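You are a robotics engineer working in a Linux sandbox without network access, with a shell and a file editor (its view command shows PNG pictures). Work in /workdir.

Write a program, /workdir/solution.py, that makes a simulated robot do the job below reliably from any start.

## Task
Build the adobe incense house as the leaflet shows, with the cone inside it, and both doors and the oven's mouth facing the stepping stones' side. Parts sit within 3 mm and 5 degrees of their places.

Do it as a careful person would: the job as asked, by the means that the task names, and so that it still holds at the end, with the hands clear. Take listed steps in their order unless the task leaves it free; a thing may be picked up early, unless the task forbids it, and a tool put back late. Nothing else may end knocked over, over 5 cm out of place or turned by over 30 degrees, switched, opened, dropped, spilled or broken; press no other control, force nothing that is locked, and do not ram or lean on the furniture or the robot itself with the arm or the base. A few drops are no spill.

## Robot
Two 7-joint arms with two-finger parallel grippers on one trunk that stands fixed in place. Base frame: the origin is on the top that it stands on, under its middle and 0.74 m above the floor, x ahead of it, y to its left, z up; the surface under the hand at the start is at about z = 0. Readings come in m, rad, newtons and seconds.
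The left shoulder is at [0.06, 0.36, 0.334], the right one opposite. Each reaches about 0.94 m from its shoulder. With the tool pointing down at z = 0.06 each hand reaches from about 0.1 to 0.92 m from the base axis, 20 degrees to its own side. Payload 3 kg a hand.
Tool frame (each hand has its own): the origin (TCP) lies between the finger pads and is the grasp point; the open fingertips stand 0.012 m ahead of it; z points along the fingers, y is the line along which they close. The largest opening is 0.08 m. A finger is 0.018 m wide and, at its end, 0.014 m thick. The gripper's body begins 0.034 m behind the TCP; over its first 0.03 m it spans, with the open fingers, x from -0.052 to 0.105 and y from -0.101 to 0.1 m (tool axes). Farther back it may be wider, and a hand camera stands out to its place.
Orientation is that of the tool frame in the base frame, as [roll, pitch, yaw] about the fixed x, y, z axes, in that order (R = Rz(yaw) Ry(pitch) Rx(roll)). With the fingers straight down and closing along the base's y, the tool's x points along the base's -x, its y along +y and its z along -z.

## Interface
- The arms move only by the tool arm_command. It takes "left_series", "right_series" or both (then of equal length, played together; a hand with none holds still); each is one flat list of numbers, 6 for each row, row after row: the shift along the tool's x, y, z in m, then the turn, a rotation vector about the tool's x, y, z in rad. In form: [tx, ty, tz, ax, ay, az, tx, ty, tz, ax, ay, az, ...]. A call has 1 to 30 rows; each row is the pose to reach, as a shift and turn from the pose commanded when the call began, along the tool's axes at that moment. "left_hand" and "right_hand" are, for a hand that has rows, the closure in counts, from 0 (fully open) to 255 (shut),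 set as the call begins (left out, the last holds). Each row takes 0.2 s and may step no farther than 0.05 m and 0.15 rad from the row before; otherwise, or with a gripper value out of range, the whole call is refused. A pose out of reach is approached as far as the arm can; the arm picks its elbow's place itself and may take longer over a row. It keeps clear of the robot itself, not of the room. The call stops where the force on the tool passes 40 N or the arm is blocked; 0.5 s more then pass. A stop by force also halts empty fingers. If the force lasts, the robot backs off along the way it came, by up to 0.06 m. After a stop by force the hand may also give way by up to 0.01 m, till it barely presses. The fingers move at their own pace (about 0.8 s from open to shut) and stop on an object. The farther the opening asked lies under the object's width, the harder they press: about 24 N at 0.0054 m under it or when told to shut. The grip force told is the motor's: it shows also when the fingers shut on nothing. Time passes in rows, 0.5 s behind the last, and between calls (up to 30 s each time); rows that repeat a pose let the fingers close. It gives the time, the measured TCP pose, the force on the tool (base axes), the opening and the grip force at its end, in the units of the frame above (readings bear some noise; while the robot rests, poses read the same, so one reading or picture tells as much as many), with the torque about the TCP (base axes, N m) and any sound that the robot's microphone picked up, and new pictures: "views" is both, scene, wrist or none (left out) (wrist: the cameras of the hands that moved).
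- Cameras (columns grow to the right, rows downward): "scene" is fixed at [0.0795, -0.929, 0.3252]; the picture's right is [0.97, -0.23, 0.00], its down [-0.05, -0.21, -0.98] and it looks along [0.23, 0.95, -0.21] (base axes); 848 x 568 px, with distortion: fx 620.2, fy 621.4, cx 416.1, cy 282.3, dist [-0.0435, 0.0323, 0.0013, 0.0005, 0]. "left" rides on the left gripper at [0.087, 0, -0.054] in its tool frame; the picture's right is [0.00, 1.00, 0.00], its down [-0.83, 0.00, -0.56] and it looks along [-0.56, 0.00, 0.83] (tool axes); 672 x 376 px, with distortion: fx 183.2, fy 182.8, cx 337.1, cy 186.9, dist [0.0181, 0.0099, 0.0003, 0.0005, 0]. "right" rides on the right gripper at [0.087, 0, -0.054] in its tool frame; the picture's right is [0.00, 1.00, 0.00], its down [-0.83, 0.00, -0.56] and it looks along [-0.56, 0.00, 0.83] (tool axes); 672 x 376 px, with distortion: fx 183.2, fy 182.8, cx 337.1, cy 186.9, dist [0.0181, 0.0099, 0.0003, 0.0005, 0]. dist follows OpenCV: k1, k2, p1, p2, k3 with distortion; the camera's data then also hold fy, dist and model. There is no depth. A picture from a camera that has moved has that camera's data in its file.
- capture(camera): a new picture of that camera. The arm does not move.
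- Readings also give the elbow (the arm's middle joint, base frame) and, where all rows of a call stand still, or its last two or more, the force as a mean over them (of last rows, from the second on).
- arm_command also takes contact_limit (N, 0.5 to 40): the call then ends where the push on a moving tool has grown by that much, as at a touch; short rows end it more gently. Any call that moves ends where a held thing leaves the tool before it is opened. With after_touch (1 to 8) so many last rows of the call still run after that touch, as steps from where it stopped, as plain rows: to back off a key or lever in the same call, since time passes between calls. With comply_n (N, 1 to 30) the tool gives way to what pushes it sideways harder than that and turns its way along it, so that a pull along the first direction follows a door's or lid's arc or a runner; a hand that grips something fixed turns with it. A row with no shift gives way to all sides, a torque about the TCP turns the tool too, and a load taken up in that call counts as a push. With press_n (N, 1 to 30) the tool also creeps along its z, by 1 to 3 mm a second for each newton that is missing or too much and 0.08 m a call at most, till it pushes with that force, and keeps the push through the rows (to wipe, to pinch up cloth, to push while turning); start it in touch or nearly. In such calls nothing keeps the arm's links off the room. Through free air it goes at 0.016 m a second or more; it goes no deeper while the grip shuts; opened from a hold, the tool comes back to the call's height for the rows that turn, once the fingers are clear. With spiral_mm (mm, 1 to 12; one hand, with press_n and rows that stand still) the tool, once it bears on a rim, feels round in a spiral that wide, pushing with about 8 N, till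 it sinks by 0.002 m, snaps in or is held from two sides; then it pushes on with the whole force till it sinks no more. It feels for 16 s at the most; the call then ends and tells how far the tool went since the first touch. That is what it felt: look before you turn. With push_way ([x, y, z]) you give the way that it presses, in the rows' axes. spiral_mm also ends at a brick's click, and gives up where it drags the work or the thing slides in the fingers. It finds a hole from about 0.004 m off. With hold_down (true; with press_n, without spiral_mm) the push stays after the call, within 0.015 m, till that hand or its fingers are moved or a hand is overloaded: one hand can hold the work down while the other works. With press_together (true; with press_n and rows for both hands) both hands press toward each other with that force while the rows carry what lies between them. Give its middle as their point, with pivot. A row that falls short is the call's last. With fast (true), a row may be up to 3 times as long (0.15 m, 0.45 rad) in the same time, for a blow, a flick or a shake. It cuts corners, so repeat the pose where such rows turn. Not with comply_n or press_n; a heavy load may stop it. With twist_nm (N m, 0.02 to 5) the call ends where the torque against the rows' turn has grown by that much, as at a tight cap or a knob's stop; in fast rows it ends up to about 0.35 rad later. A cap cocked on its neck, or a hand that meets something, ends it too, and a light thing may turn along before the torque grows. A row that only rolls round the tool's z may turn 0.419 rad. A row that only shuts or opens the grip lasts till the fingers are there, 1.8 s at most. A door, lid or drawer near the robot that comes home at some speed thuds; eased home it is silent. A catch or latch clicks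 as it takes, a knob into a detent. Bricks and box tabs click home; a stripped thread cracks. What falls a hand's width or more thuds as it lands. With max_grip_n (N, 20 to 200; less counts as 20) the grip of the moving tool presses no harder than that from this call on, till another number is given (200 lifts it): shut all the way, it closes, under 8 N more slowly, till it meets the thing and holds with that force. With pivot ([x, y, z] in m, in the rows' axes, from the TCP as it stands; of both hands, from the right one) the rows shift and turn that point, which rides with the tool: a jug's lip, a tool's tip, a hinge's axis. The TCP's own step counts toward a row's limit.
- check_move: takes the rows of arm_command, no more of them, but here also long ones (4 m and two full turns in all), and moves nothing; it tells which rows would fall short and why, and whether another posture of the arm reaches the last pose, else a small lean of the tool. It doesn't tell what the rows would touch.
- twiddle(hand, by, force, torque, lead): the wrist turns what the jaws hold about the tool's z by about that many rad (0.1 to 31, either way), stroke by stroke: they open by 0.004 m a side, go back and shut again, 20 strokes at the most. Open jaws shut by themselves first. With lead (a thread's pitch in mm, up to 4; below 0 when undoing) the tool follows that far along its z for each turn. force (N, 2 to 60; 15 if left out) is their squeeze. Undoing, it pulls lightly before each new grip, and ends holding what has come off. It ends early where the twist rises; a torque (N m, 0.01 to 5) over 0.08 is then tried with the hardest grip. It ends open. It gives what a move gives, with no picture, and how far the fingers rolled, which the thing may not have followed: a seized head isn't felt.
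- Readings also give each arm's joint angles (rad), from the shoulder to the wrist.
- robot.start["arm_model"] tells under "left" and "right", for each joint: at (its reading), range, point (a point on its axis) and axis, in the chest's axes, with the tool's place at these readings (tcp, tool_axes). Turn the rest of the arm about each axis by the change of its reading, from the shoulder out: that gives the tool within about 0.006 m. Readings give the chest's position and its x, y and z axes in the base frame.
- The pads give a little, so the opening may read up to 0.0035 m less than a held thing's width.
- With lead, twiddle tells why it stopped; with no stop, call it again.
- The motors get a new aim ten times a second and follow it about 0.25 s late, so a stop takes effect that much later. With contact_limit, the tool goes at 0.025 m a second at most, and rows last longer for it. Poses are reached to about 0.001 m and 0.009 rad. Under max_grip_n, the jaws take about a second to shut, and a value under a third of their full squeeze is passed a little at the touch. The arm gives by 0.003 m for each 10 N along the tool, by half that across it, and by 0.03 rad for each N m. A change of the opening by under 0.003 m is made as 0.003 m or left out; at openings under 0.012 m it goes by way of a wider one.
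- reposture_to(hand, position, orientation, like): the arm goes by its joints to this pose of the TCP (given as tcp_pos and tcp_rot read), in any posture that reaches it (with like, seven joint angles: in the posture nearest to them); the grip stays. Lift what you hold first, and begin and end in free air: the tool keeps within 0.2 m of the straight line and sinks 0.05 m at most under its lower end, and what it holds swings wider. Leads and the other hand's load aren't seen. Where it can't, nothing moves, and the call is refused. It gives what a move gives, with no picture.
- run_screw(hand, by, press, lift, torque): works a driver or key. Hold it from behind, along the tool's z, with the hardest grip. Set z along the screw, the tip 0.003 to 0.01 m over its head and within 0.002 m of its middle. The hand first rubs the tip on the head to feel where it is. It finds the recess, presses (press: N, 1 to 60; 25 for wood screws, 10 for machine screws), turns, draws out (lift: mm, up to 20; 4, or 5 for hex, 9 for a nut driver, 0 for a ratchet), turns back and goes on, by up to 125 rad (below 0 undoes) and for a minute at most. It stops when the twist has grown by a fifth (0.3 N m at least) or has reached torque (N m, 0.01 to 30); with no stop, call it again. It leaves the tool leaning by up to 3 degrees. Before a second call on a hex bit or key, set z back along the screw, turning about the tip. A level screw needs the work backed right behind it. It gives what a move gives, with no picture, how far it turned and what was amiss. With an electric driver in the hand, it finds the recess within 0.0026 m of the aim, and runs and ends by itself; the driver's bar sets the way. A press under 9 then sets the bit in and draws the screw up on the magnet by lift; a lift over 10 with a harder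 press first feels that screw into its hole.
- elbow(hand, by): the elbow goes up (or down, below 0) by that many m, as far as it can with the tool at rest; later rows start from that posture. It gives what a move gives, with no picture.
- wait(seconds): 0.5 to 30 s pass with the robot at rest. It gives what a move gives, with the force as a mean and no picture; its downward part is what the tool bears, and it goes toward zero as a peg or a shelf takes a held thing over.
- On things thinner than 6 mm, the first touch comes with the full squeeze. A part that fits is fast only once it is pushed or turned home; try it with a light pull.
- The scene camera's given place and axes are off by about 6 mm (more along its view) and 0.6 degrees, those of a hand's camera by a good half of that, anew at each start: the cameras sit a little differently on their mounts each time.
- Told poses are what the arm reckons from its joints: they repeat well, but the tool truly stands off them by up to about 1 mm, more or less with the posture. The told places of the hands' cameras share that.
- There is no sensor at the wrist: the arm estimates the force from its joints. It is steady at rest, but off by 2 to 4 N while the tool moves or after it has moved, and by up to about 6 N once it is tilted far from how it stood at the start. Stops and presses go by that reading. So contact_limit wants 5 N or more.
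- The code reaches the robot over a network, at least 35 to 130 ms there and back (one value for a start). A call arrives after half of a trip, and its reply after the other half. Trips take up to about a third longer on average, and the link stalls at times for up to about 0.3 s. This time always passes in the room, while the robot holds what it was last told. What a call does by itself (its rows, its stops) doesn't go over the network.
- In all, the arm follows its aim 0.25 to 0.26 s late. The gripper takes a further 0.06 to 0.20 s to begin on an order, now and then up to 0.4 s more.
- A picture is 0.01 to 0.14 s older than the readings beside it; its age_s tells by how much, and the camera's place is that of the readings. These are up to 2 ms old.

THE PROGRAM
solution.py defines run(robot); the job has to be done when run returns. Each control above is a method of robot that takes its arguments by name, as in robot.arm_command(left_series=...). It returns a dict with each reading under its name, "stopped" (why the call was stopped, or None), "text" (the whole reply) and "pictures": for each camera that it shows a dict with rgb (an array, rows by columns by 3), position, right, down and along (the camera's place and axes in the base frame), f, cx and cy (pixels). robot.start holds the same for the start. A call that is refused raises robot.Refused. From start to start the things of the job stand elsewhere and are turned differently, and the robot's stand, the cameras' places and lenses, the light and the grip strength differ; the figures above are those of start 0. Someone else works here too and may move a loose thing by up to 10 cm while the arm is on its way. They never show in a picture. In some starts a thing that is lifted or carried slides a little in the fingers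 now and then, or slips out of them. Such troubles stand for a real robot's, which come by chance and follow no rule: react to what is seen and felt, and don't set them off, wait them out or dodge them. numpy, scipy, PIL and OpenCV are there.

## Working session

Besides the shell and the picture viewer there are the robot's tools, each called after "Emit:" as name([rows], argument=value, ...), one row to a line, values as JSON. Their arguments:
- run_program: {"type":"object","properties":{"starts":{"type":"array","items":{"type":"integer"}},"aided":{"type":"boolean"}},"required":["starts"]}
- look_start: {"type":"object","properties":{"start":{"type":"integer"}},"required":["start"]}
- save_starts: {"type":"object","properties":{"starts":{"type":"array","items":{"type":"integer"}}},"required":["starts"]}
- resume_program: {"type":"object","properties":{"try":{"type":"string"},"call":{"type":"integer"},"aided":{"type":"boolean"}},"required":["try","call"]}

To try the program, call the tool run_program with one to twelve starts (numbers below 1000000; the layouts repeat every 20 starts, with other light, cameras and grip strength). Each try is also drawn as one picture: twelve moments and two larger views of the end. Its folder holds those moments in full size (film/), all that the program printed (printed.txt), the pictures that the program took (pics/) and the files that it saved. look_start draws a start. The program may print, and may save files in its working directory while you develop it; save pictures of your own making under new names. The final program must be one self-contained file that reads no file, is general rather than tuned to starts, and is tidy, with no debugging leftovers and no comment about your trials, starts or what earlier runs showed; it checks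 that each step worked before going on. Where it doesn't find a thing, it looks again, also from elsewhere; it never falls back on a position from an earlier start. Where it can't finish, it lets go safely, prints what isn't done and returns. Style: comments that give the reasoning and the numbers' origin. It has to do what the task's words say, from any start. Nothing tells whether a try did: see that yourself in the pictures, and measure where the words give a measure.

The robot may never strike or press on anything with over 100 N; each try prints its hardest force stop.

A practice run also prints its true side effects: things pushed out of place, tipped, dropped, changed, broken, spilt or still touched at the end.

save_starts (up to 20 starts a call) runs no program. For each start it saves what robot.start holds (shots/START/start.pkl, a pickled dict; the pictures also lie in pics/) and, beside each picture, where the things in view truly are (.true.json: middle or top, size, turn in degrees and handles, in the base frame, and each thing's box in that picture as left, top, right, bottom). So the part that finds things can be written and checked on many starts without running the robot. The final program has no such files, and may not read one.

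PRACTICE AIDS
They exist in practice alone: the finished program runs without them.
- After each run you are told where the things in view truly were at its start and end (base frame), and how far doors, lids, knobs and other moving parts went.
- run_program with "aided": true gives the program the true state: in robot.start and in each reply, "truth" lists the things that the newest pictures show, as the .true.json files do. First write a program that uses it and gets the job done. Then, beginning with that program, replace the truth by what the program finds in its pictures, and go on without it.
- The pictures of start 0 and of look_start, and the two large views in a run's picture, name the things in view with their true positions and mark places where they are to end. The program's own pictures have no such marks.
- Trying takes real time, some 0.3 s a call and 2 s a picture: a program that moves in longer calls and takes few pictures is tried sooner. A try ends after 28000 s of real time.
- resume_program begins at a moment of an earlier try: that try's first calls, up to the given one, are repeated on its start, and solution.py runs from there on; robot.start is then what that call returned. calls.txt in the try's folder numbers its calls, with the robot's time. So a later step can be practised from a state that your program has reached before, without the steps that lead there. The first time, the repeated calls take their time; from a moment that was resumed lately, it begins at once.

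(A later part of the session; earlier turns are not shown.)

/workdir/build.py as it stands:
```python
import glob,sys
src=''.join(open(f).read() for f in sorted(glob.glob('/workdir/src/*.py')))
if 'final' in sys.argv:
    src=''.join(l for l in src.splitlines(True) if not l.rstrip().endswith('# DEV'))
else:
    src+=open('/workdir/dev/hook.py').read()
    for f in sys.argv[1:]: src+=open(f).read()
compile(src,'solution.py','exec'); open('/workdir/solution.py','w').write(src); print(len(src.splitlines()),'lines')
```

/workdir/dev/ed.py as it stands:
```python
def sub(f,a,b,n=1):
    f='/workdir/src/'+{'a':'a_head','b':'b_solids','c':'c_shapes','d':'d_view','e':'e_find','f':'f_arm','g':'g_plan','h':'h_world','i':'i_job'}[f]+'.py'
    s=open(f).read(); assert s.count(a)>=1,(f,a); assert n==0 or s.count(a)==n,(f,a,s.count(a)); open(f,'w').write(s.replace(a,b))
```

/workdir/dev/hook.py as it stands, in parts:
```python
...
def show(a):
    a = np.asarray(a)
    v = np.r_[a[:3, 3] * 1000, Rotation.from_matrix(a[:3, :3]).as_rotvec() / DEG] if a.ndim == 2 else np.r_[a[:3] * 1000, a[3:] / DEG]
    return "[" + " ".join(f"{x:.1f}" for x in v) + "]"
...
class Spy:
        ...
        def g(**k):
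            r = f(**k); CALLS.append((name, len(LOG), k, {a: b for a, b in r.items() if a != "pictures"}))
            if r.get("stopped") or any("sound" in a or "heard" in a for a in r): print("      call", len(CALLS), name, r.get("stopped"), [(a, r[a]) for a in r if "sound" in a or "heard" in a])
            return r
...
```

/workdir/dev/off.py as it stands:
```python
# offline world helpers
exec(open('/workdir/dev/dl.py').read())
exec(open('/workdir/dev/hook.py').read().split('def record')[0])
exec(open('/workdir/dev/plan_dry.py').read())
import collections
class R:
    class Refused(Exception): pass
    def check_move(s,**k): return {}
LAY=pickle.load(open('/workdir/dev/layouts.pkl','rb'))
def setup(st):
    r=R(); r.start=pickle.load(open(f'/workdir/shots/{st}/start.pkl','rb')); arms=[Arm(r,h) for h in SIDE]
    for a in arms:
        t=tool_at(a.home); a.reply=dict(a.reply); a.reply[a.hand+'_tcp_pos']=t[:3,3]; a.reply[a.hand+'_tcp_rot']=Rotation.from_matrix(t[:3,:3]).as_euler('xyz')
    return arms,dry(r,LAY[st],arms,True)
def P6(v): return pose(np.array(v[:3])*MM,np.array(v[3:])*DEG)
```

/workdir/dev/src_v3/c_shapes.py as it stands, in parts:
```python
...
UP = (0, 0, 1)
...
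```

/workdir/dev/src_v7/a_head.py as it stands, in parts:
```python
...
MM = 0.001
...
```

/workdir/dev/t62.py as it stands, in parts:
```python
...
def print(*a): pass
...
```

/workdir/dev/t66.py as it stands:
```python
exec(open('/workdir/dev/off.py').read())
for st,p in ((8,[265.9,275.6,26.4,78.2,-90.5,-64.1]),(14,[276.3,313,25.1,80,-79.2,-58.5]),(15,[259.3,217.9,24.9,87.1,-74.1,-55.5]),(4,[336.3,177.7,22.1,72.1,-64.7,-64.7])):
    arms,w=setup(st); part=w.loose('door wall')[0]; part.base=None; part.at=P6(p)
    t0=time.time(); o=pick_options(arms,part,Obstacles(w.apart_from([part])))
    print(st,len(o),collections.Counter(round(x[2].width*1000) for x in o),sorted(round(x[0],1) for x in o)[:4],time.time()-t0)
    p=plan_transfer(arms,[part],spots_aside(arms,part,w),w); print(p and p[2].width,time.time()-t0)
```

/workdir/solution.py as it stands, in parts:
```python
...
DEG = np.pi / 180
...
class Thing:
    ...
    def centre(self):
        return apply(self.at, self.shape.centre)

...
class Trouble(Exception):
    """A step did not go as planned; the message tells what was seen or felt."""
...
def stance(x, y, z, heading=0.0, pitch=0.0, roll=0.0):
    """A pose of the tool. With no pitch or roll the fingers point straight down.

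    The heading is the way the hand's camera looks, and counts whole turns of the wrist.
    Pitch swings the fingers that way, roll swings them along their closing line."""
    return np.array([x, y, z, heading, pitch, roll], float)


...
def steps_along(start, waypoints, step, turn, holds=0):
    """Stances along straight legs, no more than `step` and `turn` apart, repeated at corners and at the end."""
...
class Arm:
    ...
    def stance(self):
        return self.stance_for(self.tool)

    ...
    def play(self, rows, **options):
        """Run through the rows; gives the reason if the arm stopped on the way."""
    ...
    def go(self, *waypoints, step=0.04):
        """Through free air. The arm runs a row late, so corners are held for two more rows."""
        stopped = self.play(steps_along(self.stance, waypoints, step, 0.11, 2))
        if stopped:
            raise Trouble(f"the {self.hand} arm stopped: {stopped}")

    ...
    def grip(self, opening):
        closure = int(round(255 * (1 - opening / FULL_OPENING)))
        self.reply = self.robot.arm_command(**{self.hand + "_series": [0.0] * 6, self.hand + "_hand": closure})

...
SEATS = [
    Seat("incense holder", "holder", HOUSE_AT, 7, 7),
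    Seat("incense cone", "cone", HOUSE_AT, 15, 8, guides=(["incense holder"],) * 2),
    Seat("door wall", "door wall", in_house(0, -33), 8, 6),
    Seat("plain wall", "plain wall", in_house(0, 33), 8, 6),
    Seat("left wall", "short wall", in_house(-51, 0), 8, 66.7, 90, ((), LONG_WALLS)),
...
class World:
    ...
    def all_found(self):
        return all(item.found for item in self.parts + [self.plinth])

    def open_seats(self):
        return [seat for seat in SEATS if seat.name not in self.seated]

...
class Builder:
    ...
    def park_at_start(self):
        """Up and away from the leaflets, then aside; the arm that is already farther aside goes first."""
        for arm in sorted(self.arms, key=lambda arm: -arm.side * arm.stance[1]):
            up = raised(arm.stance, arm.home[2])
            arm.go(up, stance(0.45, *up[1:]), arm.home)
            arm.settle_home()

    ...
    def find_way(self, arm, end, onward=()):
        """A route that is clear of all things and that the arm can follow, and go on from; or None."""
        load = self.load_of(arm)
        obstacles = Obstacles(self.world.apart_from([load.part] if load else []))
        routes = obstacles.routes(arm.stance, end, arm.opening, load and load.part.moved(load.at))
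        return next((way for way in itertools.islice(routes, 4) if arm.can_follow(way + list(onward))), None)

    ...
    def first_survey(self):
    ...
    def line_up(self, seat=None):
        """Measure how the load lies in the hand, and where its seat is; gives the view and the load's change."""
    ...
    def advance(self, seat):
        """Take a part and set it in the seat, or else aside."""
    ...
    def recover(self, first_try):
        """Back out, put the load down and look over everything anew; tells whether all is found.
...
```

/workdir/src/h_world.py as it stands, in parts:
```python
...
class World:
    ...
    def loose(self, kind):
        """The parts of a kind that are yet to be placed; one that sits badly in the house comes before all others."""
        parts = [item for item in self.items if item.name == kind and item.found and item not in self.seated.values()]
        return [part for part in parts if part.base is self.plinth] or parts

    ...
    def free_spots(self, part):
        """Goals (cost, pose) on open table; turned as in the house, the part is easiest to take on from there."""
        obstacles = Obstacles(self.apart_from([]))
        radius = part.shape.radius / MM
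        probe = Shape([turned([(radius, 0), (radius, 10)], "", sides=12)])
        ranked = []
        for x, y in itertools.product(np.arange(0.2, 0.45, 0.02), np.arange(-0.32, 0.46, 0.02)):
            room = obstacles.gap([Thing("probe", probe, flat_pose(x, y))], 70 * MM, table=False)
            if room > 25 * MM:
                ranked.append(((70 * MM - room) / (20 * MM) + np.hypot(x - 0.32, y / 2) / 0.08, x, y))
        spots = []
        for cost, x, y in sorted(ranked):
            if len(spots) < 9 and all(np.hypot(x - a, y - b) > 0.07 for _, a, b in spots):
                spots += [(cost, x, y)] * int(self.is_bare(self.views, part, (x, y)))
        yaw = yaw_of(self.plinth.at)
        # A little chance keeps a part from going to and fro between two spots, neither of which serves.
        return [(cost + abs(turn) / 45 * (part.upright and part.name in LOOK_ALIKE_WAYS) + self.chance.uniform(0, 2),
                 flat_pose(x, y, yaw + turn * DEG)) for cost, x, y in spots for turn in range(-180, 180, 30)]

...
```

```bash
cd /workdir && export OMP_NUM_THREADS=1 && python3 - <<'E'
exec(open('/workdir/dev/ed.py').read())
sub('h','if room > 25 * MM:','if room > 12 * MM:')
E
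cat > dev/t68.py <<'E'
exec(open('/workdir/dev/off.py').read())
for st in range(20):
    arms,w=setup(st); part=w.loose('door wall')[0]; part.found=False
    print(st,[(int(g[1][0,3]*1000),int(g[1][1,3]*1000)) for g in w.free_spots(part)[::12]])
E
python3 dev/t68.py 2>&1 | tail -30 & python3 dev/t66.py; wait
```

```text
0 [(319, 400), (399, 420), (260, 440), (379, -239), (200, 180), (439, 360), (279, 340)]
1 [(279, 440), (439, -59), (399, -259), (260, 360)]
2 [(319, 280), (399, 280), (359, 340), (299, 380), (439, 340), (359, 420), (240, 260), (439, 420), (260, 440)]
3 [(439, 340), (319, 420), (399, 400), (260, 380), (439, 260), (220, 280), (220, 440)]
4 [(299, 400), (260, 340), (359, 440), (240, 440), (339, 320), (439, 440)]
5 [(439, 440), (260, 440), (359, 440), (439, 360)]
6 [(299, 440), (299, -159), (299, -239), (240, 400), (339, 380)]
7 [(279, 400), (359, 420), (439, 420), (319, -259), (200, 160), (240, 340), (439, 340), (220, 440)]
8 [(439, 400), (220, 440)]
9 [(359, 360), (299, 400), (419, 400), (359, 440), (200, 120), (260, 340), (240, 440)]
10 [(359, 20), (439, 20), (260, 440), (220, 280), (359, 440), (200, -239), (439, 440), (240, 360)]
11 [(279, 320), (319, 380), (399, 380), (279, 440), (359, 440), (439, 440), (200, 220), (200, 120), (439, 320)]
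12 [(319, 340), (240, 240), (399, 340), (359, 400), (279, 400), (439, 400), (200, 180), (240, 320), (200, 100)]
13 [(200, 140), (299, 400), (379, 420), (200, 220), (240, 280), (279, 100), (439, 380), (240, 440), (240, 360)]
14 [(439, -259), (439, 440), (220, 440)]
15 [(399, 440), (319, 440), (439, 380), (220, 440)]
16 [(279, 420), (359, 440), (240, 360), (439, 440), (319, 360)]
17 [(299, 400), (379, 420), (439, 380), (260, 340), (439, 60), (240, 440)]
18 [(299, 360), (359, 400), (299, 440), (439, 400), (260, 300), (240, 400), (200, 260)]
19 [(240, 440), (319, 440), (399, 440)]
8 1 Counter({70: 1}) [np.float64(69.2)] 3.0710861682891846
None 7.202037572860718
14 1 Counter({70: 1}) [np.float64(70.6)] 2.917581796646118
  plan door wall right cost 140.5 [281.3 313.5 34.0 182.1 0.0 2.0] [405.3 -246.7 30.5 -21.0 0.1 0.0] 9 6 0.18
0.07 7.046703577041626
15 6 Counter({70: 6}) [np.float64(66.1), np.float64(66.1), np.float64(66.7), np.float64(66.9)] 3.1848104000091553
  plan door wall right cost 139.7 [264.3 218.5 33.8 188.6 -0.0 -0.8] [431.2 342.1 24.3 77.0 7.3 -0.0] 8 4 0.18
0.07 7.7251927852630615
4 5 Counter({70: 4, 61: 1}) [np.float64(47.0), np.float64(67.2), np.float64(68.0), np.float64(71.4)] 2.904390335083008
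  plan door wall left cost 87.0 [294.9 221.5 33.3 96.2 -45.0 -0.0] [311.9 401.8 104.0 -157.0 45.0 0.0] 5 6 0.18
0.060700000000000004 8.671414852142334
```

```bash
cd /workdir && cat dev/t49.py; sed -n 1,200p src/b_solids.py | grep -n "^def \|^class \|    def " 
```

```text
# offline turning plans: each kind in each rest on open table
exec(open('/workdir/dev/dl.py').read())
exec(open('/workdir/dev/hook.py').read().split('def record')[0])
exec(open('/workdir/dev/plan_dry.py').read())
class R:
    class Refused(Exception): pass
    def check_move(s,**k): return {}
LAY=pickle.load(open('dev/layouts.pkl','rb')); st=int(sys.argv[1]); rnd=np.random.default_rng(st)
r=R(); r.start=pickle.load(open(f'shots/{st}/start.pkl','rb')); arms=[Arm(r,h) for h in SIDE]
for a in arms:
    t=tool_at(a.home); a.reply=dict(a.reply); a.reply[a.hand+'_tcp_pos']=t[:3,3]; a.reply[a.hand+'_tcp_rot']=Rotation.from_matrix(t[:3,:3]).as_euler('xyz')
def rest_on(part,up,at):
    # settle on the hull face nearest to this attitude
    P=part.shape.points; H=ConvexHull(P); d=-np.array(up,float); c=part.shape.bulk.mean(0)
    for _ in range(300):
        low=P[(P@d).argmax()]; arm=(low-c); arm-=d*(arm@d); d=unit(d-0.01*unit(arm)*min(1,np.linalg.norm(arm)/0.002))
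    n=H.equations[(H.equations[:,:3]@d).argmax(),:3]
    R_=Rotation.align_vectors([-Z],[n])[0].as_rotvec(); T=at@pose(turn=R_)@pose(-part.shape.centre)
    return lifted(T,-part.moved(T).points[:,2].min())
CASES=[('holder',Y),('holder',-Z),('cone',Y),('chimney',Y),('chimney',-Z),('oven',Y),('oven',-Z+0.1*Y),('cactus',Y),('room',X),('room',Y),('room',-Z),('roof',-Z),('short wall',Y),('short wall',X),('plain wall',Y),('door wall',-Y),('door wall',X)]
for kind,up in CASES:
    if sys.argv[2:] and kind not in sys.argv[2:]: continue
    w=dry(r,LAY[st],arms,True); part=w.loose(kind)[0]; part.base=None; part.found=False
    spot=w.free_spots(part)[rnd.integers(36)][1]@flat_pose(0,0,rnd.uniform(0,1)); part.at=at_rest(part.moved(rest_on(part,up,spot)),[]); part.found=True
    print('==',kind,up,'tilt',round(tilt_of(part.at)/DEG),show(part.at))
    for step in range(4):
        if part.upright: break
        t0=time.time(); goals=w.free_spots(part); p=plan_transfer(arms,[part],goals,w)
        if not p: print('  NO PLAN',len(pick_options(arms,part,Obstacles(w.apart_from([part]))))); break
        o=min(Placing(goals,Obstacles(w.apart_from([part]))).options(p[1],part,p[2],p[2].tool),key=lambda o:o[0])
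        upv=o[1][2,:3]; best=max((u for ups,_,_ in RESTS[kind] for u in ups),key=lambda u:u@upv)
        print('    hold',show(p[2].tool),'w',p[2].width*1000,'released up',np.round(upv,2).tolist(),f'{time.time()-t0:.0f}s',flush=True)
        c=apply(o[1],part.shape.centre); T=pose(c,Rotation.align_vectors([Z],[o[1][:3,:3]@best])[0].as_rotvec())@pose(-c)@o[1]
        part.at=at_rest(part.moved(lifted(T,-part.moved(T).points[:,2].min())),[])
6:class Piece:
9:    def __init__(self, points, colour):
22:    def hit(self, eye, rays):
36:    def outline(self, eye):
45:class Mark:
50:    def __init__(self, line, facing, colour):
55:    def outline(self, eye):
62:def block(xs, ys, zs, colour, rounding=0.0):
72:def circle(x, y, z, radius, sides=32):
77:def rectangle(x, y, z, length, width):
82:def turned(profile, colour, x=0.0, y=0.0, sides=32):
87:class Shape:
88:    def __init__(self, pieces, marks=()):
95:    def scatter(self, nearest, farthest):
102:    def bulk(self):
105:    def distance(self, points):
110:class Thing:
113:    def __init__(self, name, shape, at):
117:    def centre(self):
121:    def points(self):
124:    def moved(self, at):
128:def cast(things, eye, rays):
146:def top_heights(things, points):
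153:def overlap(thing, other):
```

```bash
cd /workdir && export OMP_NUM_THREADS=1 && (timeout 500 python3 dev/t49.py 2 2>&1 | cut -c1-170 > /tmp/o2.txt & timeout 500 python3 dev/t49.py 8 2>&1 | cut -c1-170 > /tmp/o8.txt; wait); grep -v "^  plan" /tmp/o2.txt; echo; grep -c . /tmp/o8.txt; grep -B1 "NO PLAN" /tmp/o8.txt
```

```text
== holder [ 0.0  1.0  0.0] tilt 90 [245.8 245.4 16.1 84.5 -36.5 -36.5]
    hold [-0.0 11.2 3.4 88.7 -88.7 54.3] w 32.2 released up [0.0, 0.59, 0.81] 63s
== holder [-0.0 -0.0 -1.0] tilt 180 [320.0 240.0 15.8 68.4 -166.5 -0.0]
    hold [-3.5 -0.9 -2.1 -38.6 -5.1 -160.8] w 32.2 released up [-0.94, -0.25, -0.24] 59s
    hold [0.0 7.1 8.6 88.7 -88.7 54.3] w 32.2 released up [-0.0, 0.59, 0.81] 81s
== cone [ 0.0  1.0  0.0] tilt 90 [414.8 234.0 7.3 57.4 -85.1 -85.1]
    hold [0.0 11.2 12.9 88.7 -88.7 54.3] w 14.6 released up [0.0, 0.34, 0.94] 38s
== chimney [ 0.0  1.0  0.0] tilt 90 [329.3 230.9 11.1 42.0 -100.6 -100.6]
    hold [0.0 7.7 19.1 80.2 -80.2 61.5] w 22.2 released up [-0.0, 0.41, 0.91] 46s
== chimney [-0.0 -0.0 -1.0] tilt 180 [240.0 240.0 26.0 91.6 -155.0 -0.0]
    hold [-4.0 -4.0 1.3 -17.7 42.6 42.6] w 22.2 released up [-0.67, -0.67, -0.33] 85s
    hold [-0.0 8.0 12.0 69.3 -69.3 69.3] w 22.2 released up [-0.0, 1.0, 0.0] 44s
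    hold [-0.0 6.5 21.7 94.8 94.8 -48.3] w 22.2 released up [-0.0, 0.41, 0.91] 47s

17
```

```bash
cd /workdir && cat > dev/x9.py <<'E'

# drop drill: the normal job, with the fingers opened once after the lift of some parts
KINDS = {"holder": 0.4, "cone": 0.5, "beam": 0.25, "roof": 0.5, "room": 0.45, "chimney": 0.4, "oven": 0.4, "cactus": 0.5}
_take = Builder.take
_asked = set()
def _drill_take(self, part, arm, grasp, way):
    _take(self, part, arm, grasp, way)
    if part.name in KINDS and part.name not in _asked and not grasp.turning:
        _asked.add(part.name)
        rnd = np.random.default_rng(int(abs(part.at[0, 3]) * 1e7))
        if rnd.random() > KINDS[part.name]: return
        self.line_up()
        try:
            if rnd.random() < 0.35:
                route = self.find_way(arm, stance(*self.world.plinth.centre[:2], 0.18, *arm.stance[3:]))
                if route:
                    rows = steps_along(arm.stance, route, 0.04, 0.11); arm.play(rows[:rnd.integers(1, len(rows) * 2 // 3 + 2)])
            else:
                arm.go(arm.stance + np.r_[rnd.uniform(-6, 6, 2) * MM, 0, rnd.uniform(-8, 8, 3) * DEG])
        except Trouble as t: print("drill", t)
        arm.grip(min(grasp.width + 0.012, 0.08)); arm.grip(0)
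        print("DROP", part.name, show(arm.stance))
        raise Trouble("drill")
Builder.take = _drill_take
def _drill_build(self):
    self.park_at_start()
    self.first_survey()
    patience, troubles = dict.fromkeys(SEATS, 22), int(not self.world.all_found())
    while self.world.open_seats():
        seat = self.world.open_seats()[0]
        if patience[seat] <= 0:
            print("GIVEN UP", seat.name)
            if seat.kind not in ("cone", "room", "chimney", "oven", "cactus") or self.load: return
            SEATS.remove(seat); self.world.parts = [p for p in self.world.parts if p.name != seat.kind]
            self.world.items = [p for p in self.world.items if p.name != seat.kind or p.found]
            continue
        patience[seat] -= 1
        print("==", seat.name, max(arm.reply["time_s"] for arm in self.arms))
        try:
            if not troubles:
                self.advance(seat)
            elif not self.recover(troubles == 1):
                patience[seat] -= 8
            troubles = 0
        except Trouble as trouble:
            print(f"Looking again: {trouble}.")
            patience[seat] -= 2
            troubles += 1
            for arm in self.arms:
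                arm.setbacks += [] if arm.at_home else [arm.stance]
Builder.build = _drill_build
E
python3 build.py dev/x9.py && cat dev/hook.py && python3 -m pyflakes solution.py 2>&1 | head
```

```text
2751 lines


# ---------------- development only
import os, pickle, time, traceback, builtins, re
np.set_printoptions(precision=1, suppress=True, linewidth=200, floatmode="fixed", sign=" ")
RECORDS = []
def show(a):
    a = np.asarray(a)
    v = np.r_[a[:3, 3] * 1000, Rotation.from_matrix(a[:3, :3]).as_rotvec() / DEG] if a.ndim == 2 else np.r_[a[:3] * 1000, a[3:] / DEG]
    return "[" + " ".join(f"{x:.1f}" for x in v) + "]"
def show_check(hand, rows, reply):
    t = reply[hand + " hand would fall short"]; m = re.search(r"\(row (\d+): ([^;]*); ([^;]*)", t)
    print("   check:", hand, f"{m.group(1)}/{len(rows)}", show(rows[int(m.group(1)) - 1]), m.group(2), m.group(3)) if m else print("   check:", t)
def record(tag, view, world, freedoms):
    print("    ", tag, f"#{view.number}" if view is not None else "", *[f"| {f.things[0].name} {f.seen:.0f} {f.support:.2f} {show(f.total)}" for f in freedoms])
    if view is not None:
        RECORDS.append((tag, view.number, [(i.name, i.at.copy(), None if i.base is None else i.base.name) for i in world.items if i.found], [[i.name for i in f.things] for f in freedoms]))
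LOG = []
def print(*a):
    LOG.append(" ".join(str(x) for x in a))
VIEWS = []
_view_init = View.__init__
def _init(self, reply, hand, mount):
    _view_init(self, reply, hand, mount)
    self.number = len(VIEWS)
    r = dict(reply); p = dict(r["pictures"][hand]); p["rgb"] = cv2.imencode(".png", p["rgb"])[1]; r["pictures"] = {hand: p}
    VIEWS.append((hand, r))
View.__init__ = _init
_Builder_init = Builder.__init__
def _binit(self, robot):
    _Builder_init(self, robot); globals()["B"] = self
Builder.__init__ = _binit
CALLS = []
class Spy:
    def __init__(self, robot): self._r = robot
    def __getattr__(self, name):
        f = getattr(self._r, name)
        if name in ("start", "Refused"): return f
        def g(**k):
            r = f(**k); CALLS.append((name, len(LOG), k, {a: b for a, b in r.items() if a != "pictures"}))
            if r.get("stopped") or any("sound" in a or "heard" in a for a in r): print("      call", len(CALLS), name, r.get("stopped"), [(a, r[a]) for a in r if "sound" in a or "heard" in a])
            return r
        return g
_run = run
def run(robot):
    t0 = time.time()
    try:
        _run(Spy(robot))
    except Exception:
        print("CRASH " + traceback.format_exc())
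    finally:
        pickle.dump((VIEWS, RECORDS, {a.hand: (a.mount.told, a.mount.error) for a in B.arms}), open("rec.pkl", "wb"))
        pickle.dump(CALLS, open("calls.pkl", "wb"))
        open("log.txt", "w").write("\n".join(LOG) + "\n")
        builtins.print("real", round(time.time() - t0), "cpu", round(time.process_time()), "seated", len(B.world.seated), "troubles", [l[15:] for l in LOG if l.startswith("Looking again")][:6], [l[:80] for l in LOG if l.startswith(("Not done", "CRASH"))])
python3.13: No module named pyflakes
```

Emit:
run_program(starts=[142,145,146,147,149,151,152,153,156,157,158,159], aided=true)

```text
start 142: the program ran to its end; ended at 3126 s after 1307 calls; force stops 0; side effects: adobe chimney is still touched; picture: runs/028_start142/film.png
truly, at the start (base frame, m): clay yard plinth middle [0.21, -0.13, 0.007], turned -92.0 degrees; door wall middle [0.276, 0.073, 0.042], turned -91.0 degrees; plain wall middle [0.32, 0.073, 0.042], turned -91.0 degrees; short wall middle [0.365, 0.109, 0.042], turned -91.0 degrees; short wall middle [0.364, 0.037, 0.042], turned -91.0 degrees; roof beam middle [0.249, -0.302, 0.019], turned -32.0 degrees; roof beam middle [0.228, -0.334, 0.019], turned -32.0 degrees; roof beam middle [0.208, -0.366, 0.019], turned -32.0 degrees; flat roof middle [0.359, -0.305, 0.011], turned -98.0 degrees; upper room middle [0.377, -0.07, 0.016], turned -6.0 degrees; chimney pot middle [0.356, -0.396, 0.013], turned 63.0 degrees; incense holder middle [0.174, 0.099, 0.008], turned -76.0 degrees; incense cone middle [0.11, -0.113, 0.016], turned 104.0 degrees; dome oven middle [0.073, -0.242, 0.02], turned 69.0 degrees; adobe house leaflet middle [0.526, -0.23, 0.133], turned -87.0 degrees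; slotted drying block middle [0.32, 0.073, 0.008], turned -91.0 degrees
truly, at the end (base frame, m): clay yard plinth middle [0.21, -0.13, 0.007], turned -92.0 degrees; door wall middle [0.192, -0.093, 0.041], turned -92.0 degrees; plain wall middle [0.257, -0.096, 0.041], turned -92.0 degrees; short wall middle [0.223, -0.146, 0.041], turned 178.0 degrees; short wall middle [0.227, -0.044, 0.041], turned 178.0 degrees; roof beam middle [0.225, -0.069, 0.059], turned -2.0 degrees; roof beam middle [0.223, -0.121, 0.059], turned -2.0 degrees; roof beam middle [0.224, -0.095, 0.059], turned -2.0 degrees; flat roof middle [0.225, -0.096, 0.074], turned -92.0 degrees; upper room middle [0.226, -0.079, 0.087], turned -92.0 degrees; chimney pot middle [0.32, 0.24, 0.13], turned -175.0 degrees; incense holder middle [0.225, -0.095, 0.015], turned -137.0 degrees; dome oven middle [0.073, -0.242, 0.02], turned 69.0 degrees; slotted drying block middle [0.32, 0.073, 0.008], turned -91.0 degrees; candle middle [0.247, 0.559, 0.04], turned -90.0 degrees; candle middle [0.247, 0.611, 0.04], turned -90.0 degrees
real 8274 cpu 906 seated 11 troubles ['drill.', 'drill.', 'something is on the spot meant for the room.', 'drill.', 'something is on the spot meant for the chimney.', 'something is on the spot meant for the chimney.'] ['Not done: chimney pot, dome oven, cactus.']

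start 145: the simulator could not run this start; take another

start 146: the program ran to its end; ended at 3706 s after 1576 calls; force stops 0; side effects: none; picture: runs/028_start146/film.png
truly, at the start (base frame, m): clay yard plinth middle [0.318, 0.036, 0.007], turned -86.0 degrees; door wall middle [0.347, 0.234, 0.042], turned -86.0 degrees; plain wall middle [0.391, 0.237, 0.042], turned -86.0 degrees; short wall middle [0.433, 0.275, 0.042], turned -86.0 degrees; short wall middle [0.437, 0.203, 0.042], turned -86.0 degrees; roof beam middle [0.131, -0.159, 0.019], turned 36.0 degrees; roof beam middle [0.153, -0.19, 0.019], turned 36.0 degrees; roof beam middle [0.175, -0.221, 0.019], turned 36.0 degrees; flat roof middle [0.433, -0.206, 0.011], turned -171.0 degrees; upper room middle [0.201, 0.294, 0.016], turned -70.0 degrees; chimney pot middle [0.385, -0.303, 0.013], turned -47.0 degrees; incense holder middle [0.442, 0.387, 0.008], turned 138.0 degrees; incense cone middle [0.165, 0.002, 0.016], turned -164.0 degrees; dome oven middle [0.438, 0.004, 0.02], turned -161.0 degrees; clay cactus middle [0.454, -0.137, 0.034], turned 150.0 degrees; adobe house leaflet middle [0.634, 0.02, 0.133], turned -90.0 degrees
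truly, at the end (base frame, m): clay yard plinth middle [0.318, 0.036, 0.007], turned -86.0 degrees; door wall middle [0.296, 0.07, 0.041], turned -86.0 degrees; plain wall middle [0.362, 0.076, 0.041], turned -86.0 degrees; short wall middle [0.333, 0.022, 0.041], turned -175.0 degrees; short wall middle [0.326, 0.124, 0.041], turned -176.0 degrees; roof beam middle [0.329, 0.073, 0.059], turned 4.0 degrees; roof beam middle [0.327, 0.1, 0.059], turned 5.0 degrees; roof beam middle [0.332, 0.047, 0.059], turned 5.0 degrees; flat roof middle [0.33, 0.073, 0.074], turned -86.0 degrees; upper room middle [0.329, 0.091, 0.087], turned -86.0 degrees; chimney pot middle [0.336, 0.046, 0.084], turned 112.0 degrees; dome oven middle [0.293, -0.032, 0.027], turned -85.0 degrees; clay cactus middle [0.357, -0.029, 0.041], turned -86.0 degrees; candle middle [0.347, 0.709, 0.04], turned -90.0 degrees; candle middle [0.347, 0.761, 0.04], turned -90.0 degrees; extruder leaflet middle [0.634, -0.625, 0.133], turned -90.0 degrees
real 8562 cpu 863 seated 14 troubles ['drill.', 'drill.', 'drill.', 'drill.', 'drill.'] []

start 147: the program ran to its end; ended at 2371 s after 944 calls; force stops 0; side effects: none; picture: runs/028_start147/film.png
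truly, at the start (base frame, m): clay yard plinth middle [0.207, -0.045, 0.007], turned -6.0 degrees; door wall middle [0.301, 0.184, 0.042], turned -68.0 degrees; plain wall middle [0.342, 0.2, 0.042], turned -68.0 degrees; short wall middle [0.369, 0.25, 0.042], turned -68.0 degrees; short wall middle [0.396, 0.184, 0.042], turned -68.0 degrees; roof beam middle [0.174, -0.17, 0.019], turned 0.0 degrees; roof beam middle [0.174, -0.208, 0.019], turned 0.0 degrees; roof beam middle [0.174, -0.246, 0.019], turned 0.0 degrees; flat roof middle [0.416, -0.327, 0.011], turned 75.0 degrees; upper room middle [0.422, -0.225, 0.016], turned -27.0 degrees; chimney pot middle [0.363, -0.063, 0.013], turned -46.0 degrees; incense holder middle [0.141, 0.079, 0.008], turned 27.0 degrees; incense cone middle [0.341, 0.056, 0.016], turned -175.0 degrees; dome oven middle [0.362, -0.146, 0.02], turned -168.0 degrees; clay cactus middle [0.392, 0.035, 0.034], turned -14.0 degrees; adobe house leaflet middle [0.634, -0.08, 0.133], turned -90.0 degrees
truly, at the end (base frame, m): clay yard plinth middle [0.207, -0.045, 0.007], turned -6.0 degrees; door wall middle [0.17, -0.061, 0.041], turned -6.0 degrees; plain wall middle [0.176, 0.006, 0.041], turned -6.0 degrees; short wall middle [0.223, -0.032, 0.041], turned -95.0 degrees; short wall middle [0.122, -0.022, 0.041], turned -95.0 degrees; roof beam middle [0.173, -0.028, 0.059], turned 84.0 degrees; roof beam middle [0.147, -0.024, 0.059], turned -95.0 degrees; roof beam middle [0.199, -0.03, 0.059], turned -97.0 degrees; flat roof middle [0.173, -0.027, 0.074], turned -6.0 degrees; upper room middle [0.155, -0.025, 0.087], turned -6.0 degrees; chimney pot middle [0.2, -0.025, 0.084], turned -45.0 degrees; dome oven middle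 [0.269, -0.082, 0.027], turned -5.0 degrees; clay cactus middle [0.277, -0.017, 0.041], turned -5.0 degrees; extruder leaflet middle [0.634, -0.725, 0.133], turned -90.0 degrees; candle middle [0.347, 0.661, 0.04], turned -90.0 degrees; candle middle [0.347, 0.609, 0.04], turned -90.0 degrees
real 6157 cpu 472 seated 14 troubles ['drill.'] []

start 149: the program ran to its end; ended at 3431 s after 1378 calls; force stops 0; side effects: none; picture: runs/028_start149/film.png
truly, at the start (base frame, m): clay yard plinth middle [0.263, -0.086, 0.007], turned -70.0 degrees; door wall middle [0.385, 0.151, 0.042], turned -69.0 degrees; plain wall middle [0.426, 0.166, 0.042], turned -69.0 degrees; short wall middle [0.455, 0.216, 0.042], turned -69.0 degrees; short wall middle [0.48, 0.148, 0.042], turned -69.0 degrees; roof beam middle [0.301, -0.249, 0.019], turned -4.0 degrees; roof beam middle [0.299, -0.287, 0.019], turned -4.0 degrees; roof beam middle [0.296, -0.325, 0.019], turned -4.0 degrees; flat roof middle [0.434, -0.166, 0.011], turned 149.0 degrees; upper room middle [0.282, 0.214, 0.016], turned -48.0 degrees; chimney pot middle [0.31, 0.135, 0.013], turned 35.0 degrees; incense holder middle [0.41, -0.075, 0.008], turned -61.0 degrees; incense cone middle [0.46, -0.023, 0.016], turned -139.0 degrees; dome oven middle [0.324, -0.386, 0.02], turned -170.0 degrees; clay cactus middle [0.438, -0.274, 0.034], turned 38.0 degrees; adobe house leaflet middle [0.633, -0.091, 0.133], turned -92.0 degrees
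truly, at the end (base frame, m): clay yard plinth middle [0.263, -0.086, 0.007], turned -70.0 degrees; door wall middle [0.232, -0.059, 0.041], turned -70.0 degrees; plain wall middle [0.294, -0.036, 0.041], turned -69.0 degrees; short wall middle [0.281, -0.095, 0.041], turned -159.0 degrees; short wall middle [0.245, 0.0, 0.041], turned -159.0 degrees; roof beam middle [0.253, -0.023, 0.059], turned 20.0 degrees; roof beam middle [0.274, -0.071, 0.059], turned 21.0 degrees; roof beam middle [0.263, -0.047, 0.059], turned 20.0 degrees; flat roof middle [0.264, -0.047, 0.074], turned -69.0 degrees; upper room middle [0.258, -0.03, 0.087], turned -69.0 degrees; chimney pot middle [0.277, -0.071, 0.084], turned 28.0 degrees; dome oven middle [0.257, -0.159, 0.027], turned -70.0 degrees; clay cactus middle [0.318, -0.138, 0.041], turned -71.0 degrees; extruder leaflet middle [0.634, -0.725, 0.133], turned -90.0 degrees; candle middle [0.347, 0.661, 0.04], turned -90.0 degrees; candle middle [0.347, 0.609, 0.04], turned -90.0 degrees
real 8081 cpu 818 seated 14 troubles ['the left arm stopped: stopped in row 5 (left hand): the held thing left the tool; the commanded pose is now the measured one.', 'the room is not where it was seen.', 'drill.', 'drill.', 'the left arm stopped: stopped in row 6 (left hand): the held thing left the tool; the commanded pose is now the measured one.'] []

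start 151: the program ran to its end; ended at 2000 s after 903 calls; force stops 0; side effects: none; picture: runs/028_start151/film.png
truly, at the start (base frame, m): clay yard plinth middle [0.192, -0.044, 0.007], turned -176.0 degrees; door wall middle [0.38, 0.164, 0.042], turned -105.0 degrees; plain wall middle [0.423, 0.153, 0.042], turned -105.0 degrees; short wall middle [0.475, 0.177, 0.042], turned -105.0 degrees; short wall middle [0.457, 0.107, 0.042], turned -105.0 degrees; roof beam middle [0.216, -0.21, 0.019], turned 18.0 degrees; roof beam middle [0.228, -0.246, 0.019], turned 18.0 degrees; roof beam middle [0.24, -0.282, 0.019], turned 18.0 degrees; flat roof middle [0.448, -0.183, 0.011], turned -128.0 degrees; upper room middle [0.368, -0.073, 0.016], turned 115.0 degrees; chimney pot middle [0.332, -0.013, 0.013], turned 4.0 degrees; incense cone middle [0.533, 0.225, 0.016], turned 168.0 degrees; dome oven middle [0.433, 0.024, 0.02], turned 144.0 degrees; clay cactus middle [0.477, -0.089, 0.034], turned 107.0 degrees; adobe house leaflet middle [0.642, -0.046, 0.133], turned -90.0 degrees; slotted drying block middle [0.423, 0.153, 0.008], turned -105.0 degrees
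truly, at the end (base frame, m): clay yard plinth middle [0.192, -0.044, 0.007], turned -176.0 degrees; door wall middle [0.226, -0.022, 0.041], turned -176.0 degrees; plain wall middle [0.23, -0.089, 0.041], turned -176.0 degrees; short wall middle [0.177, -0.059, 0.041], turned -86.0 degrees; short wall middle [0.28, -0.052, 0.041], turned -86.0 degrees; roof beam middle [0.228, -0.056, 0.059], turned 94.0 degrees; roof beam middle [0.255, -0.054, 0.059], turned -87.0 degrees; roof beam middle [0.202, -0.057, 0.059], turned -87.0 degrees; flat roof middle [0.448, -0.183, 0.011], turned -128.0 degrees; upper room middle [0.368, -0.073, 0.016], turned 115.0 degrees; chimney pot middle [0.332, -0.013, 0.013], turned 4.0 degrees; dome oven middle [0.433, 0.024, 0.02], turned 144.0 degrees; clay cactus middle [0.477, -0.089, 0.034], turned 107.0 degrees; extruder leaflet middle [0.634, -0.725, 0.133], turned -90.0 degrees; coil die middle [0.424, -0.56, 0.023], turned -90.0 degrees; star die middle [0.36, -0.56, 0.023], turned -90.0 degrees
real 5973 cpu 662 seated 8 troubles ['drill.', 'drill.', 'no arm can take the beam where it is.', 'no arm can take the beam where it is.', 'no arm can take the beam where it is.', 'no arm can take the beam where it is.'] ['Not done: middle beam, flat roof, upper room, chimney pot, dome oven, cactus.']

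start 152: the program ran to its end; ended at 3188 s after 1280 calls; force stops 0; side effects: none; picture: runs/028_start152/film.png
truly, at the start (base frame, m): clay yard plinth middle [0.303, -0.084, 0.007], turned -95.0 degrees; door wall middle [0.369, 0.14, 0.042], turned -98.0 degrees; plain wall middle [0.413, 0.134, 0.042], turned -98.0 degrees; short wall middle [0.462, 0.163, 0.042], turned -98.0 degrees; short wall middle [0.451, 0.092, 0.042], turned -98.0 degrees; roof beam middle [0.234, -0.266, 0.019], turned 27.0 degrees; roof beam middle [0.251, -0.3, 0.019], turned 27.0 degrees; roof beam middle [0.268, -0.334, 0.019], turned 27.0 degrees; flat roof middle [0.425, -0.376, 0.011], turned 8.0 degrees; upper room middle [0.178, -0.012, 0.016], turned 35.0 degrees; chimney pot middle [0.471, -0.192, 0.013], turned -150.0 degrees; incense holder middle [0.29, 0.067, 0.008], turned 76.0 degrees; incense cone middle [0.3, 0.116, 0.016], turned 10.0 degrees; dome oven middle [0.43, -0.096, 0.02], turned 35.0 degrees; clay cactus middle [0.416, -0.251, 0.034], turned -13.0 degrees; adobe house leaflet middle [0.622, -0.107, 0.133], turned -87.0 degrees
truly, at the end (base frame, m): clay yard plinth middle [0.302, -0.084, 0.007], turned -95.0 degrees; door wall middle [0.287, -0.047, 0.041], turned -95.0 degrees; plain wall middle [0.352, -0.053, 0.041], turned -95.0 degrees; short wall middle [0.324, 0.001, 0.041], turned 175.0 degrees; short wall middle [0.315, -0.101, 0.041], turned 175.0 degrees; roof beam middle [0.322, -0.024, 0.059], turned -5.0 degrees; roof beam middle [0.317, -0.075, 0.059], turned -5.0 degrees; roof beam middle [0.32, -0.05, 0.059], turned -5.0 degrees; flat roof middle [0.32, -0.05, 0.074], turned -95.0 degrees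; upper room middle [0.322, -0.032, 0.087], turned -95.0 degrees; chimney pot middle [0.322, -0.077, 0.084], turned -92.0 degrees; incense holder middle [0.319, -0.05, 0.015], turned 54.0 degrees; dome oven middle [0.267, -0.148, 0.027], turned -96.0 degrees; clay cactus middle [0.33, -0.155, 0.041], turned -96.0 degrees; extruder leaflet middle [0.634, -0.725, 0.133], turned -90.0 degrees; candle middle [0.347, 0.661, 0.04], turned -90.0 degrees
real 7430 cpu 697 seated 14 troubles ['drill.', 'the roof is not where it was seen.', 'drill.', 'drill.'] []

start 153: the program ran to its end; ended at 2021 s after 811 calls; force stops 0; side effects: none; picture: runs/028_start153/film.png
truly, at the start (base frame, m): clay yard plinth middle [0.28, -0.084, 0.007], turned -91.0 degrees; door wall middle [0.39, 0.098, 0.042], turned -90.0 degrees; plain wall middle [0.434, 0.098, 0.042], turned -90.0 degrees; short wall middle [0.478, 0.134, 0.042], turned -90.0 degrees; short wall middle [0.478, 0.062, 0.042], turned -90.0 degrees; roof beam middle [0.278, -0.23, 0.019], turned 1.0 degrees; roof beam middle [0.279, -0.268, 0.019], turned 1.0 degrees; roof beam middle [0.279, -0.306, 0.019], turned 1.0 degrees; flat roof middle [0.445, -0.4, 0.011], turned -3.0 degrees; upper room middle [0.478, -0.038, 0.016], turned 74.0 degrees; incense holder middle [0.371, 0.266, 0.008], turned 155.0 degrees; incense cone middle [0.315, 0.198, 0.016], turned 70.0 degrees; dome oven middle [0.432, -0.168, 0.02], turned 45.0 degrees; clay cactus middle [0.484, -0.311, 0.034], turned 73.0 degrees; adobe house leaflet middle [0.622, -0.075, 0.133], turned -90.0 degrees; extruder barrel middle [0.435, -0.47, 0.05], turned -90.0 degrees
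truly, at the end (base frame, m): clay yard plinth middle [0.28, -0.084, 0.007], turned -91.0 degrees; door wall middle [0.262, -0.048, 0.041], turned -91.0 degrees; plain wall middle [0.328, -0.05, 0.041], turned -92.0 degrees; short wall middle [0.294, -0.1, 0.041], turned 179.0 degrees; short wall middle [0.296, 0.002, 0.041], turned -1.0 degrees; roof beam middle [0.296, -0.023, 0.059], turned -1.0 degrees; roof beam middle [0.294, -0.076, 0.059], turned -1.0 degrees; roof beam middle [0.296, -0.049, 0.059], turned -2.0 degrees; flat roof middle [0.296, -0.05, 0.074], turned -91.0 degrees; upper room middle [0.296, -0.033, 0.087], turned -91.0 degrees; chimney pot middle [0.299, -0.076, 0.084], turned 6.0 degrees; incense holder middle [0.295, -0.048, 0.015], turned 154.0 degrees; dome oven middle [0.248, -0.15, 0.027], turned -94.0 degrees; clay cactus middle [0.312, -0.153, 0.041], turned -92.0 degrees; extruder leaflet middle [0.634, -0.725, 0.133], turned -90.0 degrees; coil die middle [0.424, -0.56, 0.023], turned -90.0 degrees
real 5334 cpu 401 seated 14 troubles [] []

start 156: the program ran to its end; ended at 4402 s after 1702 calls; force stops 0; side effects: none; picture: runs/028_start156/film.png
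truly, at the start (base frame, m): clay yard plinth middle [0.247, -0.026, 0.007], turned -1.0 degrees; door wall middle [0.388, 0.279, 0.042], turned -121.0 degrees; plain wall middle [0.426, 0.256, 0.042], turned -121.0 degrees; short wall middle [0.482, 0.264, 0.042], turned -121.0 degrees; short wall middle [0.445, 0.202, 0.042], turned -121.0 degrees; roof beam middle [0.287, -0.173, 0.019], turned -19.0 degrees; roof beam middle [0.275, -0.209, 0.019], turned -19.0 degrees; roof beam middle [0.262, -0.244, 0.019], turned -19.0 degrees; flat roof middle [0.414, -0.215, 0.011], turned -22.0 degrees; upper room middle [0.281, 0.244, 0.016], turned -57.0 degrees; chimney pot middle [0.486, 0.009, 0.013], turned 98.0 degrees; incense holder middle [0.499, -0.069, 0.008], turned -22.0 degrees; incense cone middle [0.269, 0.144, 0.016], turned 69.0 degrees; dome oven middle [0.393, 0.107, 0.02], turned -67.0 degrees; clay cactus middle [0.409, -0.048, 0.034], turned -159.0 degrees; adobe house leaflet middle [0.639, 0.019, 0.133], turned -91.0 degrees
truly, at the end (base frame, m): clay yard plinth middle [0.247, -0.026, 0.007], turned -1.0 degrees; door wall middle [0.211, -0.044, 0.041], turned -1.0 degrees; plain wall middle [0.212, 0.022, 0.041], turned 179.0 degrees; short wall middle [0.263, -0.012, 0.041], turned -91.0 degrees; roof beam middle [0.238, -0.012, 0.059], turned 89.0 degrees; roof beam middle [0.212, -0.01, 0.059], turned -91.0 degrees; flat roof middle [0.211, -0.011, 0.074], turned -1.0 degrees; chimney pot middle [0.337, -0.012, 0.027], turned 98.0 degrees; dome oven middle [0.313, -0.057, 0.027], turned -2.0 degrees; clay cactus middle [0.424, 0.024, 0.01], turned 165.0 degrees; candle middle [0.347, 0.709, 0.04], turned -90.0 degrees; extruder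 leaflet middle [0.634, -0.625, 0.133], turned -90.0 degrees; screw block middle [0.46, -0.795, 0.018], turned -90.0 degrees; drilled painting block middle [0.275, 0.735, 0.009], turned -90.0 degrees; candlestick foot middle [0.295, 0.9, 0.015], turned -90.0 degrees; coil die middle [0.424, -0.46, 0.023], turned -90.0 degrees
real 9208 cpu 1010 seated 12 troubles ['drill.', 'drill.', 'drill.', 'the chimney was not found.', 'drill.', 'no arm can take the cactus where it is.'] []

start 157: the program ran to its end; ended at 2396 s after 942 calls; force stops 0; side effects: none; picture: runs/028_start157/film.png
truly, at the start (base frame, m): clay yard plinth middle [0.303, -0.1, 0.007], turned -89.0 degrees; door wall middle [0.301, 0.181, 0.042], turned -70.0 degrees; plain wall middle [0.343, 0.196, 0.042], turned -70.0 degrees; short wall middle [0.372, 0.245, 0.042], turned -70.0 degrees; short wall middle [0.396, 0.177, 0.042], turned -70.0 degrees; roof beam middle [0.352, -0.287, 0.019], turned 15.0 degrees; roof beam middle [0.361, -0.324, 0.019], turned 15.0 degrees; roof beam middle [0.371, -0.36, 0.019], turned 15.0 degrees; flat roof middle [0.495, -0.364, 0.011], turned 23.0 degrees; upper room middle [0.121, 0.027, 0.016], turned 150.0 degrees; chimney pot middle [0.129, -0.204, 0.013], turned -16.0 degrees; incense holder middle [0.202, 0.067, 0.008], turned 94.0 degrees; incense cone middle [0.234, 0.208, 0.016], turned 101.0 degrees; dome oven middle [0.425, -0.037, 0.02], turned -70.0 degrees; clay cactus middle [0.476, -0.135, 0.034], turned -65.0 degrees; adobe house leaflet middle [0.625, -0.075, 0.133], turned -87.0 degrees
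truly, at the end (base frame, m): clay yard plinth middle [0.303, -0.1, 0.007], turned -89.0 degrees; door wall middle [0.283, -0.065, 0.041], turned -89.0 degrees; plain wall middle [0.35, -0.064, 0.041], turned -89.0 degrees; short wall middle [0.317, -0.115, 0.041], turned 1.0 degrees; short wall middle [0.316, -0.013, 0.041], turned 1.0 degrees; roof beam middle [0.317, -0.09, 0.059], turned 1.0 degrees; roof beam middle [0.316, -0.038, 0.059], turned 0.0 degrees; roof beam middle [0.316, -0.064, 0.059], turned 1.0 degrees; flat roof middle [0.316, -0.064, 0.074], turned -90.0 degrees; upper room middle [0.316, -0.046, 0.087], turned -90.0 degrees; chimney pot middle [0.32, -0.092, 0.084], turned -19.0 degrees; incense holder middle [0.317, -0.064, 0.015], turned -169.0 degrees; dome oven middle [0.273, -0.167, 0.027], turned -89.0 degrees; clay cactus middle [0.337, -0.168, 0.041], turned -85.0 degrees; extruder leaflet middle [0.634, -0.725, 0.133], turned -90.0 degrees; candle middle [0.347, 0.609, 0.04], turned -90.0 degrees
real 6439 cpu 521 seated 14 troubles ['drill.'] []

start 158: the program ran to its end; ended at 8775 s after 3693 calls; force stops 0; side effects: none; picture: runs/028_start158/film.png
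truly, at the start (base frame, m): clay yard plinth middle [0.225, -0.057, 0.007], turned 74.0 degrees; door wall middle [0.365, 0.146, 0.042], turned -53.0 degrees; plain wall middle [0.4, 0.172, 0.042], turned -53.0 degrees; short wall middle [0.414, 0.227, 0.042], turned -53.0 degrees; short wall middle [0.457, 0.17, 0.042], turned -53.0 degrees; roof beam middle [0.283, -0.27, 0.019], turned 34.0 degrees; roof beam middle [0.304, -0.302, 0.019], turned 34.0 degrees; roof beam middle [0.326, -0.333, 0.019], turned 34.0 degrees; flat roof middle [0.461, -0.21, 0.011], turned 64.0 degrees; upper room middle [0.439, -0.104, 0.016], turned 46.0 degrees; chimney pot middle [0.25, 0.094, 0.013], turned -68.0 degrees; incense holder middle [0.369, -0.078, 0.008], turned -104.0 degrees; incense cone middle [0.259, 0.179, 0.016], turned -13.0 degrees; dome oven middle [0.46, -0.015, 0.02], turned -82.0 degrees; clay cactus middle [0.441, -0.326, 0.034], turned 35.0 degrees; adobe house leaflet middle [0.641, -0.023, 0.133], turned -90.0 degrees
truly, at the end (base frame, m): clay yard plinth middle [0.225, -0.057, 0.007], turned 74.0 degrees; door wall middle [0.234, -0.097, 0.041], turned 74.0 degrees; plain wall middle [0.169, -0.08, 0.041], turned -105.0 degrees; short wall middle [0.188, -0.139, 0.041], turned -16.0 degrees; short wall middle [0.216, -0.039, 0.041], turned -15.0 degrees; roof beam middle [0.196, -0.115, 0.059], turned -15.0 degrees; roof beam middle [0.209, -0.064, 0.059], turned -16.0 degrees; roof beam middle [0.204, -0.09, 0.059], turned -15.0 degrees; flat roof middle [0.202, -0.092, 0.074], turned 74.0 degrees; upper room middle [0.198, -0.11, 0.087], turned 74.0 degrees; chimney pot middle [0.206, -0.065, 0.084], turned 70.0 degrees; incense holder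 middle [0.202, -0.089, 0.015], turned -111.0 degrees; dome oven middle [0.272, -0.002, 0.027], turned 71.0 degrees; clay cactus middle [0.211, 0.018, 0.041], turned 74.0 degrees; extruder leaflet middle [0.634, -0.725, 0.133], turned -90.0 degrees; candle middle [0.347, 0.661, 0.04], turned -90.0 degrees
real 17209 cpu 2272 seated 12 troubles ['drill.', 'drill.', 'drill.', 'the left arm stopped: stopped in row 7 (left hand): the held thing left the tool; the commanded pose is now the measured one.', 'the left arm stopped: stopped in row 7 (left hand): the held thing left the tool; the commanded pose is now the measured one.', 'drill.'] []

start 159: the simulator could not run this start; take another
```

```bash
cd /workdir; for s in 142 151 156 158; do echo "=== $s"; grep -n "^DROP\|^Looking\|^GIVEN\|^The \|^While\|^Not done\|  registered\|  plan \|push plan" runs/028_start$s/log.txt | awk '/DROP/{f=1} f' | cut -c1-150 | awk '{k=$0; sub(/^[0-9]+:/,"",k); if(k==p){c++} else {if(c)print "   x" c; c=0; print}; p=k}' > /tmp/l$s.txt; wc -l < /tmp/l$s.txt; done; grep -A100 "DROP roof\|DROP room" /tmp/l142.txt | head -40; echo; grep -A100 "DROP beam" /tmp/l151.txt | head -20; echo;  grep -A100 "DROP chimney" /tmp/l156.txt | head -30
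```

```text
=== 142
40
=== 151
23
=== 156
36
=== 158
141
396:DROP room [269.1 -115.9 180.7 -6.3 -5.9 -0.1]
397:Looking again: drill.
399:The room has slipped out of the fingers.
435:  registered room [304.6 -55.3 32.5 -142.9 -109.5 0.0] None False
437:  plan room left cost 76.6 [306.0 -55.6 27.2 -195.1 27.0 0.0] [408.4 254.7 25.8 -32.1 -46.5 -0.0] 7 5 0.18
450:Looking again: something is on the spot meant for the room.
469:  registered room [319.0 234.7 19.0 2.2 126.3 126.3] None False
483:  plan room left cost 17.8 [319.8 261.4 30.4 88.2 -45.0 -0.0] [444.1 246.5 33.8 -122.2 25.5 -0.0] 4 6 0.18
511:  registered room [440.6 246.2 0.7 0.0 -0.0 -2.1] None False
513:  plan room left cost 0.7 [440.6 246.2 34.2 -2.1 0.0 0.0] [226.3 -77.2 104.5 -92.2 -0.0 -0.0] 5 5 0.18
539:The upper room sits too far off its place; setting it in anew.
541:  plan room left cost 0.1 [225.0 -79.8 103.7 -92.3 0.1 -0.0] [225.2 -78.5 103.7 -92.2 -0.0 -0.1] 7 3 0.18
568:  plan chimney right cost 5.4 [356.6 -395.8 21.7 19.3 -18.0 -0.0] [227.7 -123.4 91.8 72.8 -18.0 0.1] 5 5 0.18
581:DROP chimney [354.1 -394.0 110.3 26.8 -10.2 -5.2]
582:Looking again: drill.
584:The chimney has slipped out of the fingers.
610:  registered chimney [395.8 -337.0 11.1 58.2 84.2 84.2] None False
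612:  plan chimney right cost 68.0 [397.7 -336.3 18.6 20.7 0.0 -0.0] [245.1 230.3 18.6 117.8 -0.0 0.0] 5 6 0.18
639:  registered chimney [332.3 239.6 11.4 70.4 -72.8 -69.3] None False
641:  plan chimney right cost 21.3 [313.3 240.2 18.3 -1.9 15.0 -0.0] [415.7 217.8 24.2 207.8 -53.7 -0.0] 8 6 0.25
653:Looking again: something is on the spot meant for the chimney.
   x4
694:GIVEN UP chimney pot
696:While clearing away: something is on the spot meant for the chimney.
   x3
703:Not done: chimney pot, dome oven, cactus.


443:DROP chimney [336.9 -11.5 180.0 0.4 -0.2 0.3]
444:Looking again: drill.
446:The chimney has slipped out of the fingers.
477:  registered roof [211.4 -10.3 65.0 0.0 0.0 -1.0] plinth True
571:Looking again: the chimney was not found.
687:GIVEN UP chimney pot
700:  plan oven left cost 3.9 [394.3 108.1 23.4 -111.4 -12.0 0.0] [313.1 -56.3 30.3 -46.0 -12.0 0.0] 6 4 0.18
738:  plan cactus right cost 1.3 [410.1 -47.6 54.6 21.8 0.0 -0.0] [315.5 7.0 61.3 179.0 0.1 -0.2] 6 5 0.18
750:DROP cactus [412.4 -44.3 111.2 29.7 6.8 7.9]
751:Looking again: drill.
753:The cactus has slipped out of the fingers.
800:  registered cactus [357.6 -616.8 28.4 64.3 87.6 -66.1] None False
802:Looking again: no arm can take the cactus where it is.
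   x4
871:GIVEN UP cactus
872:The house is built.
```

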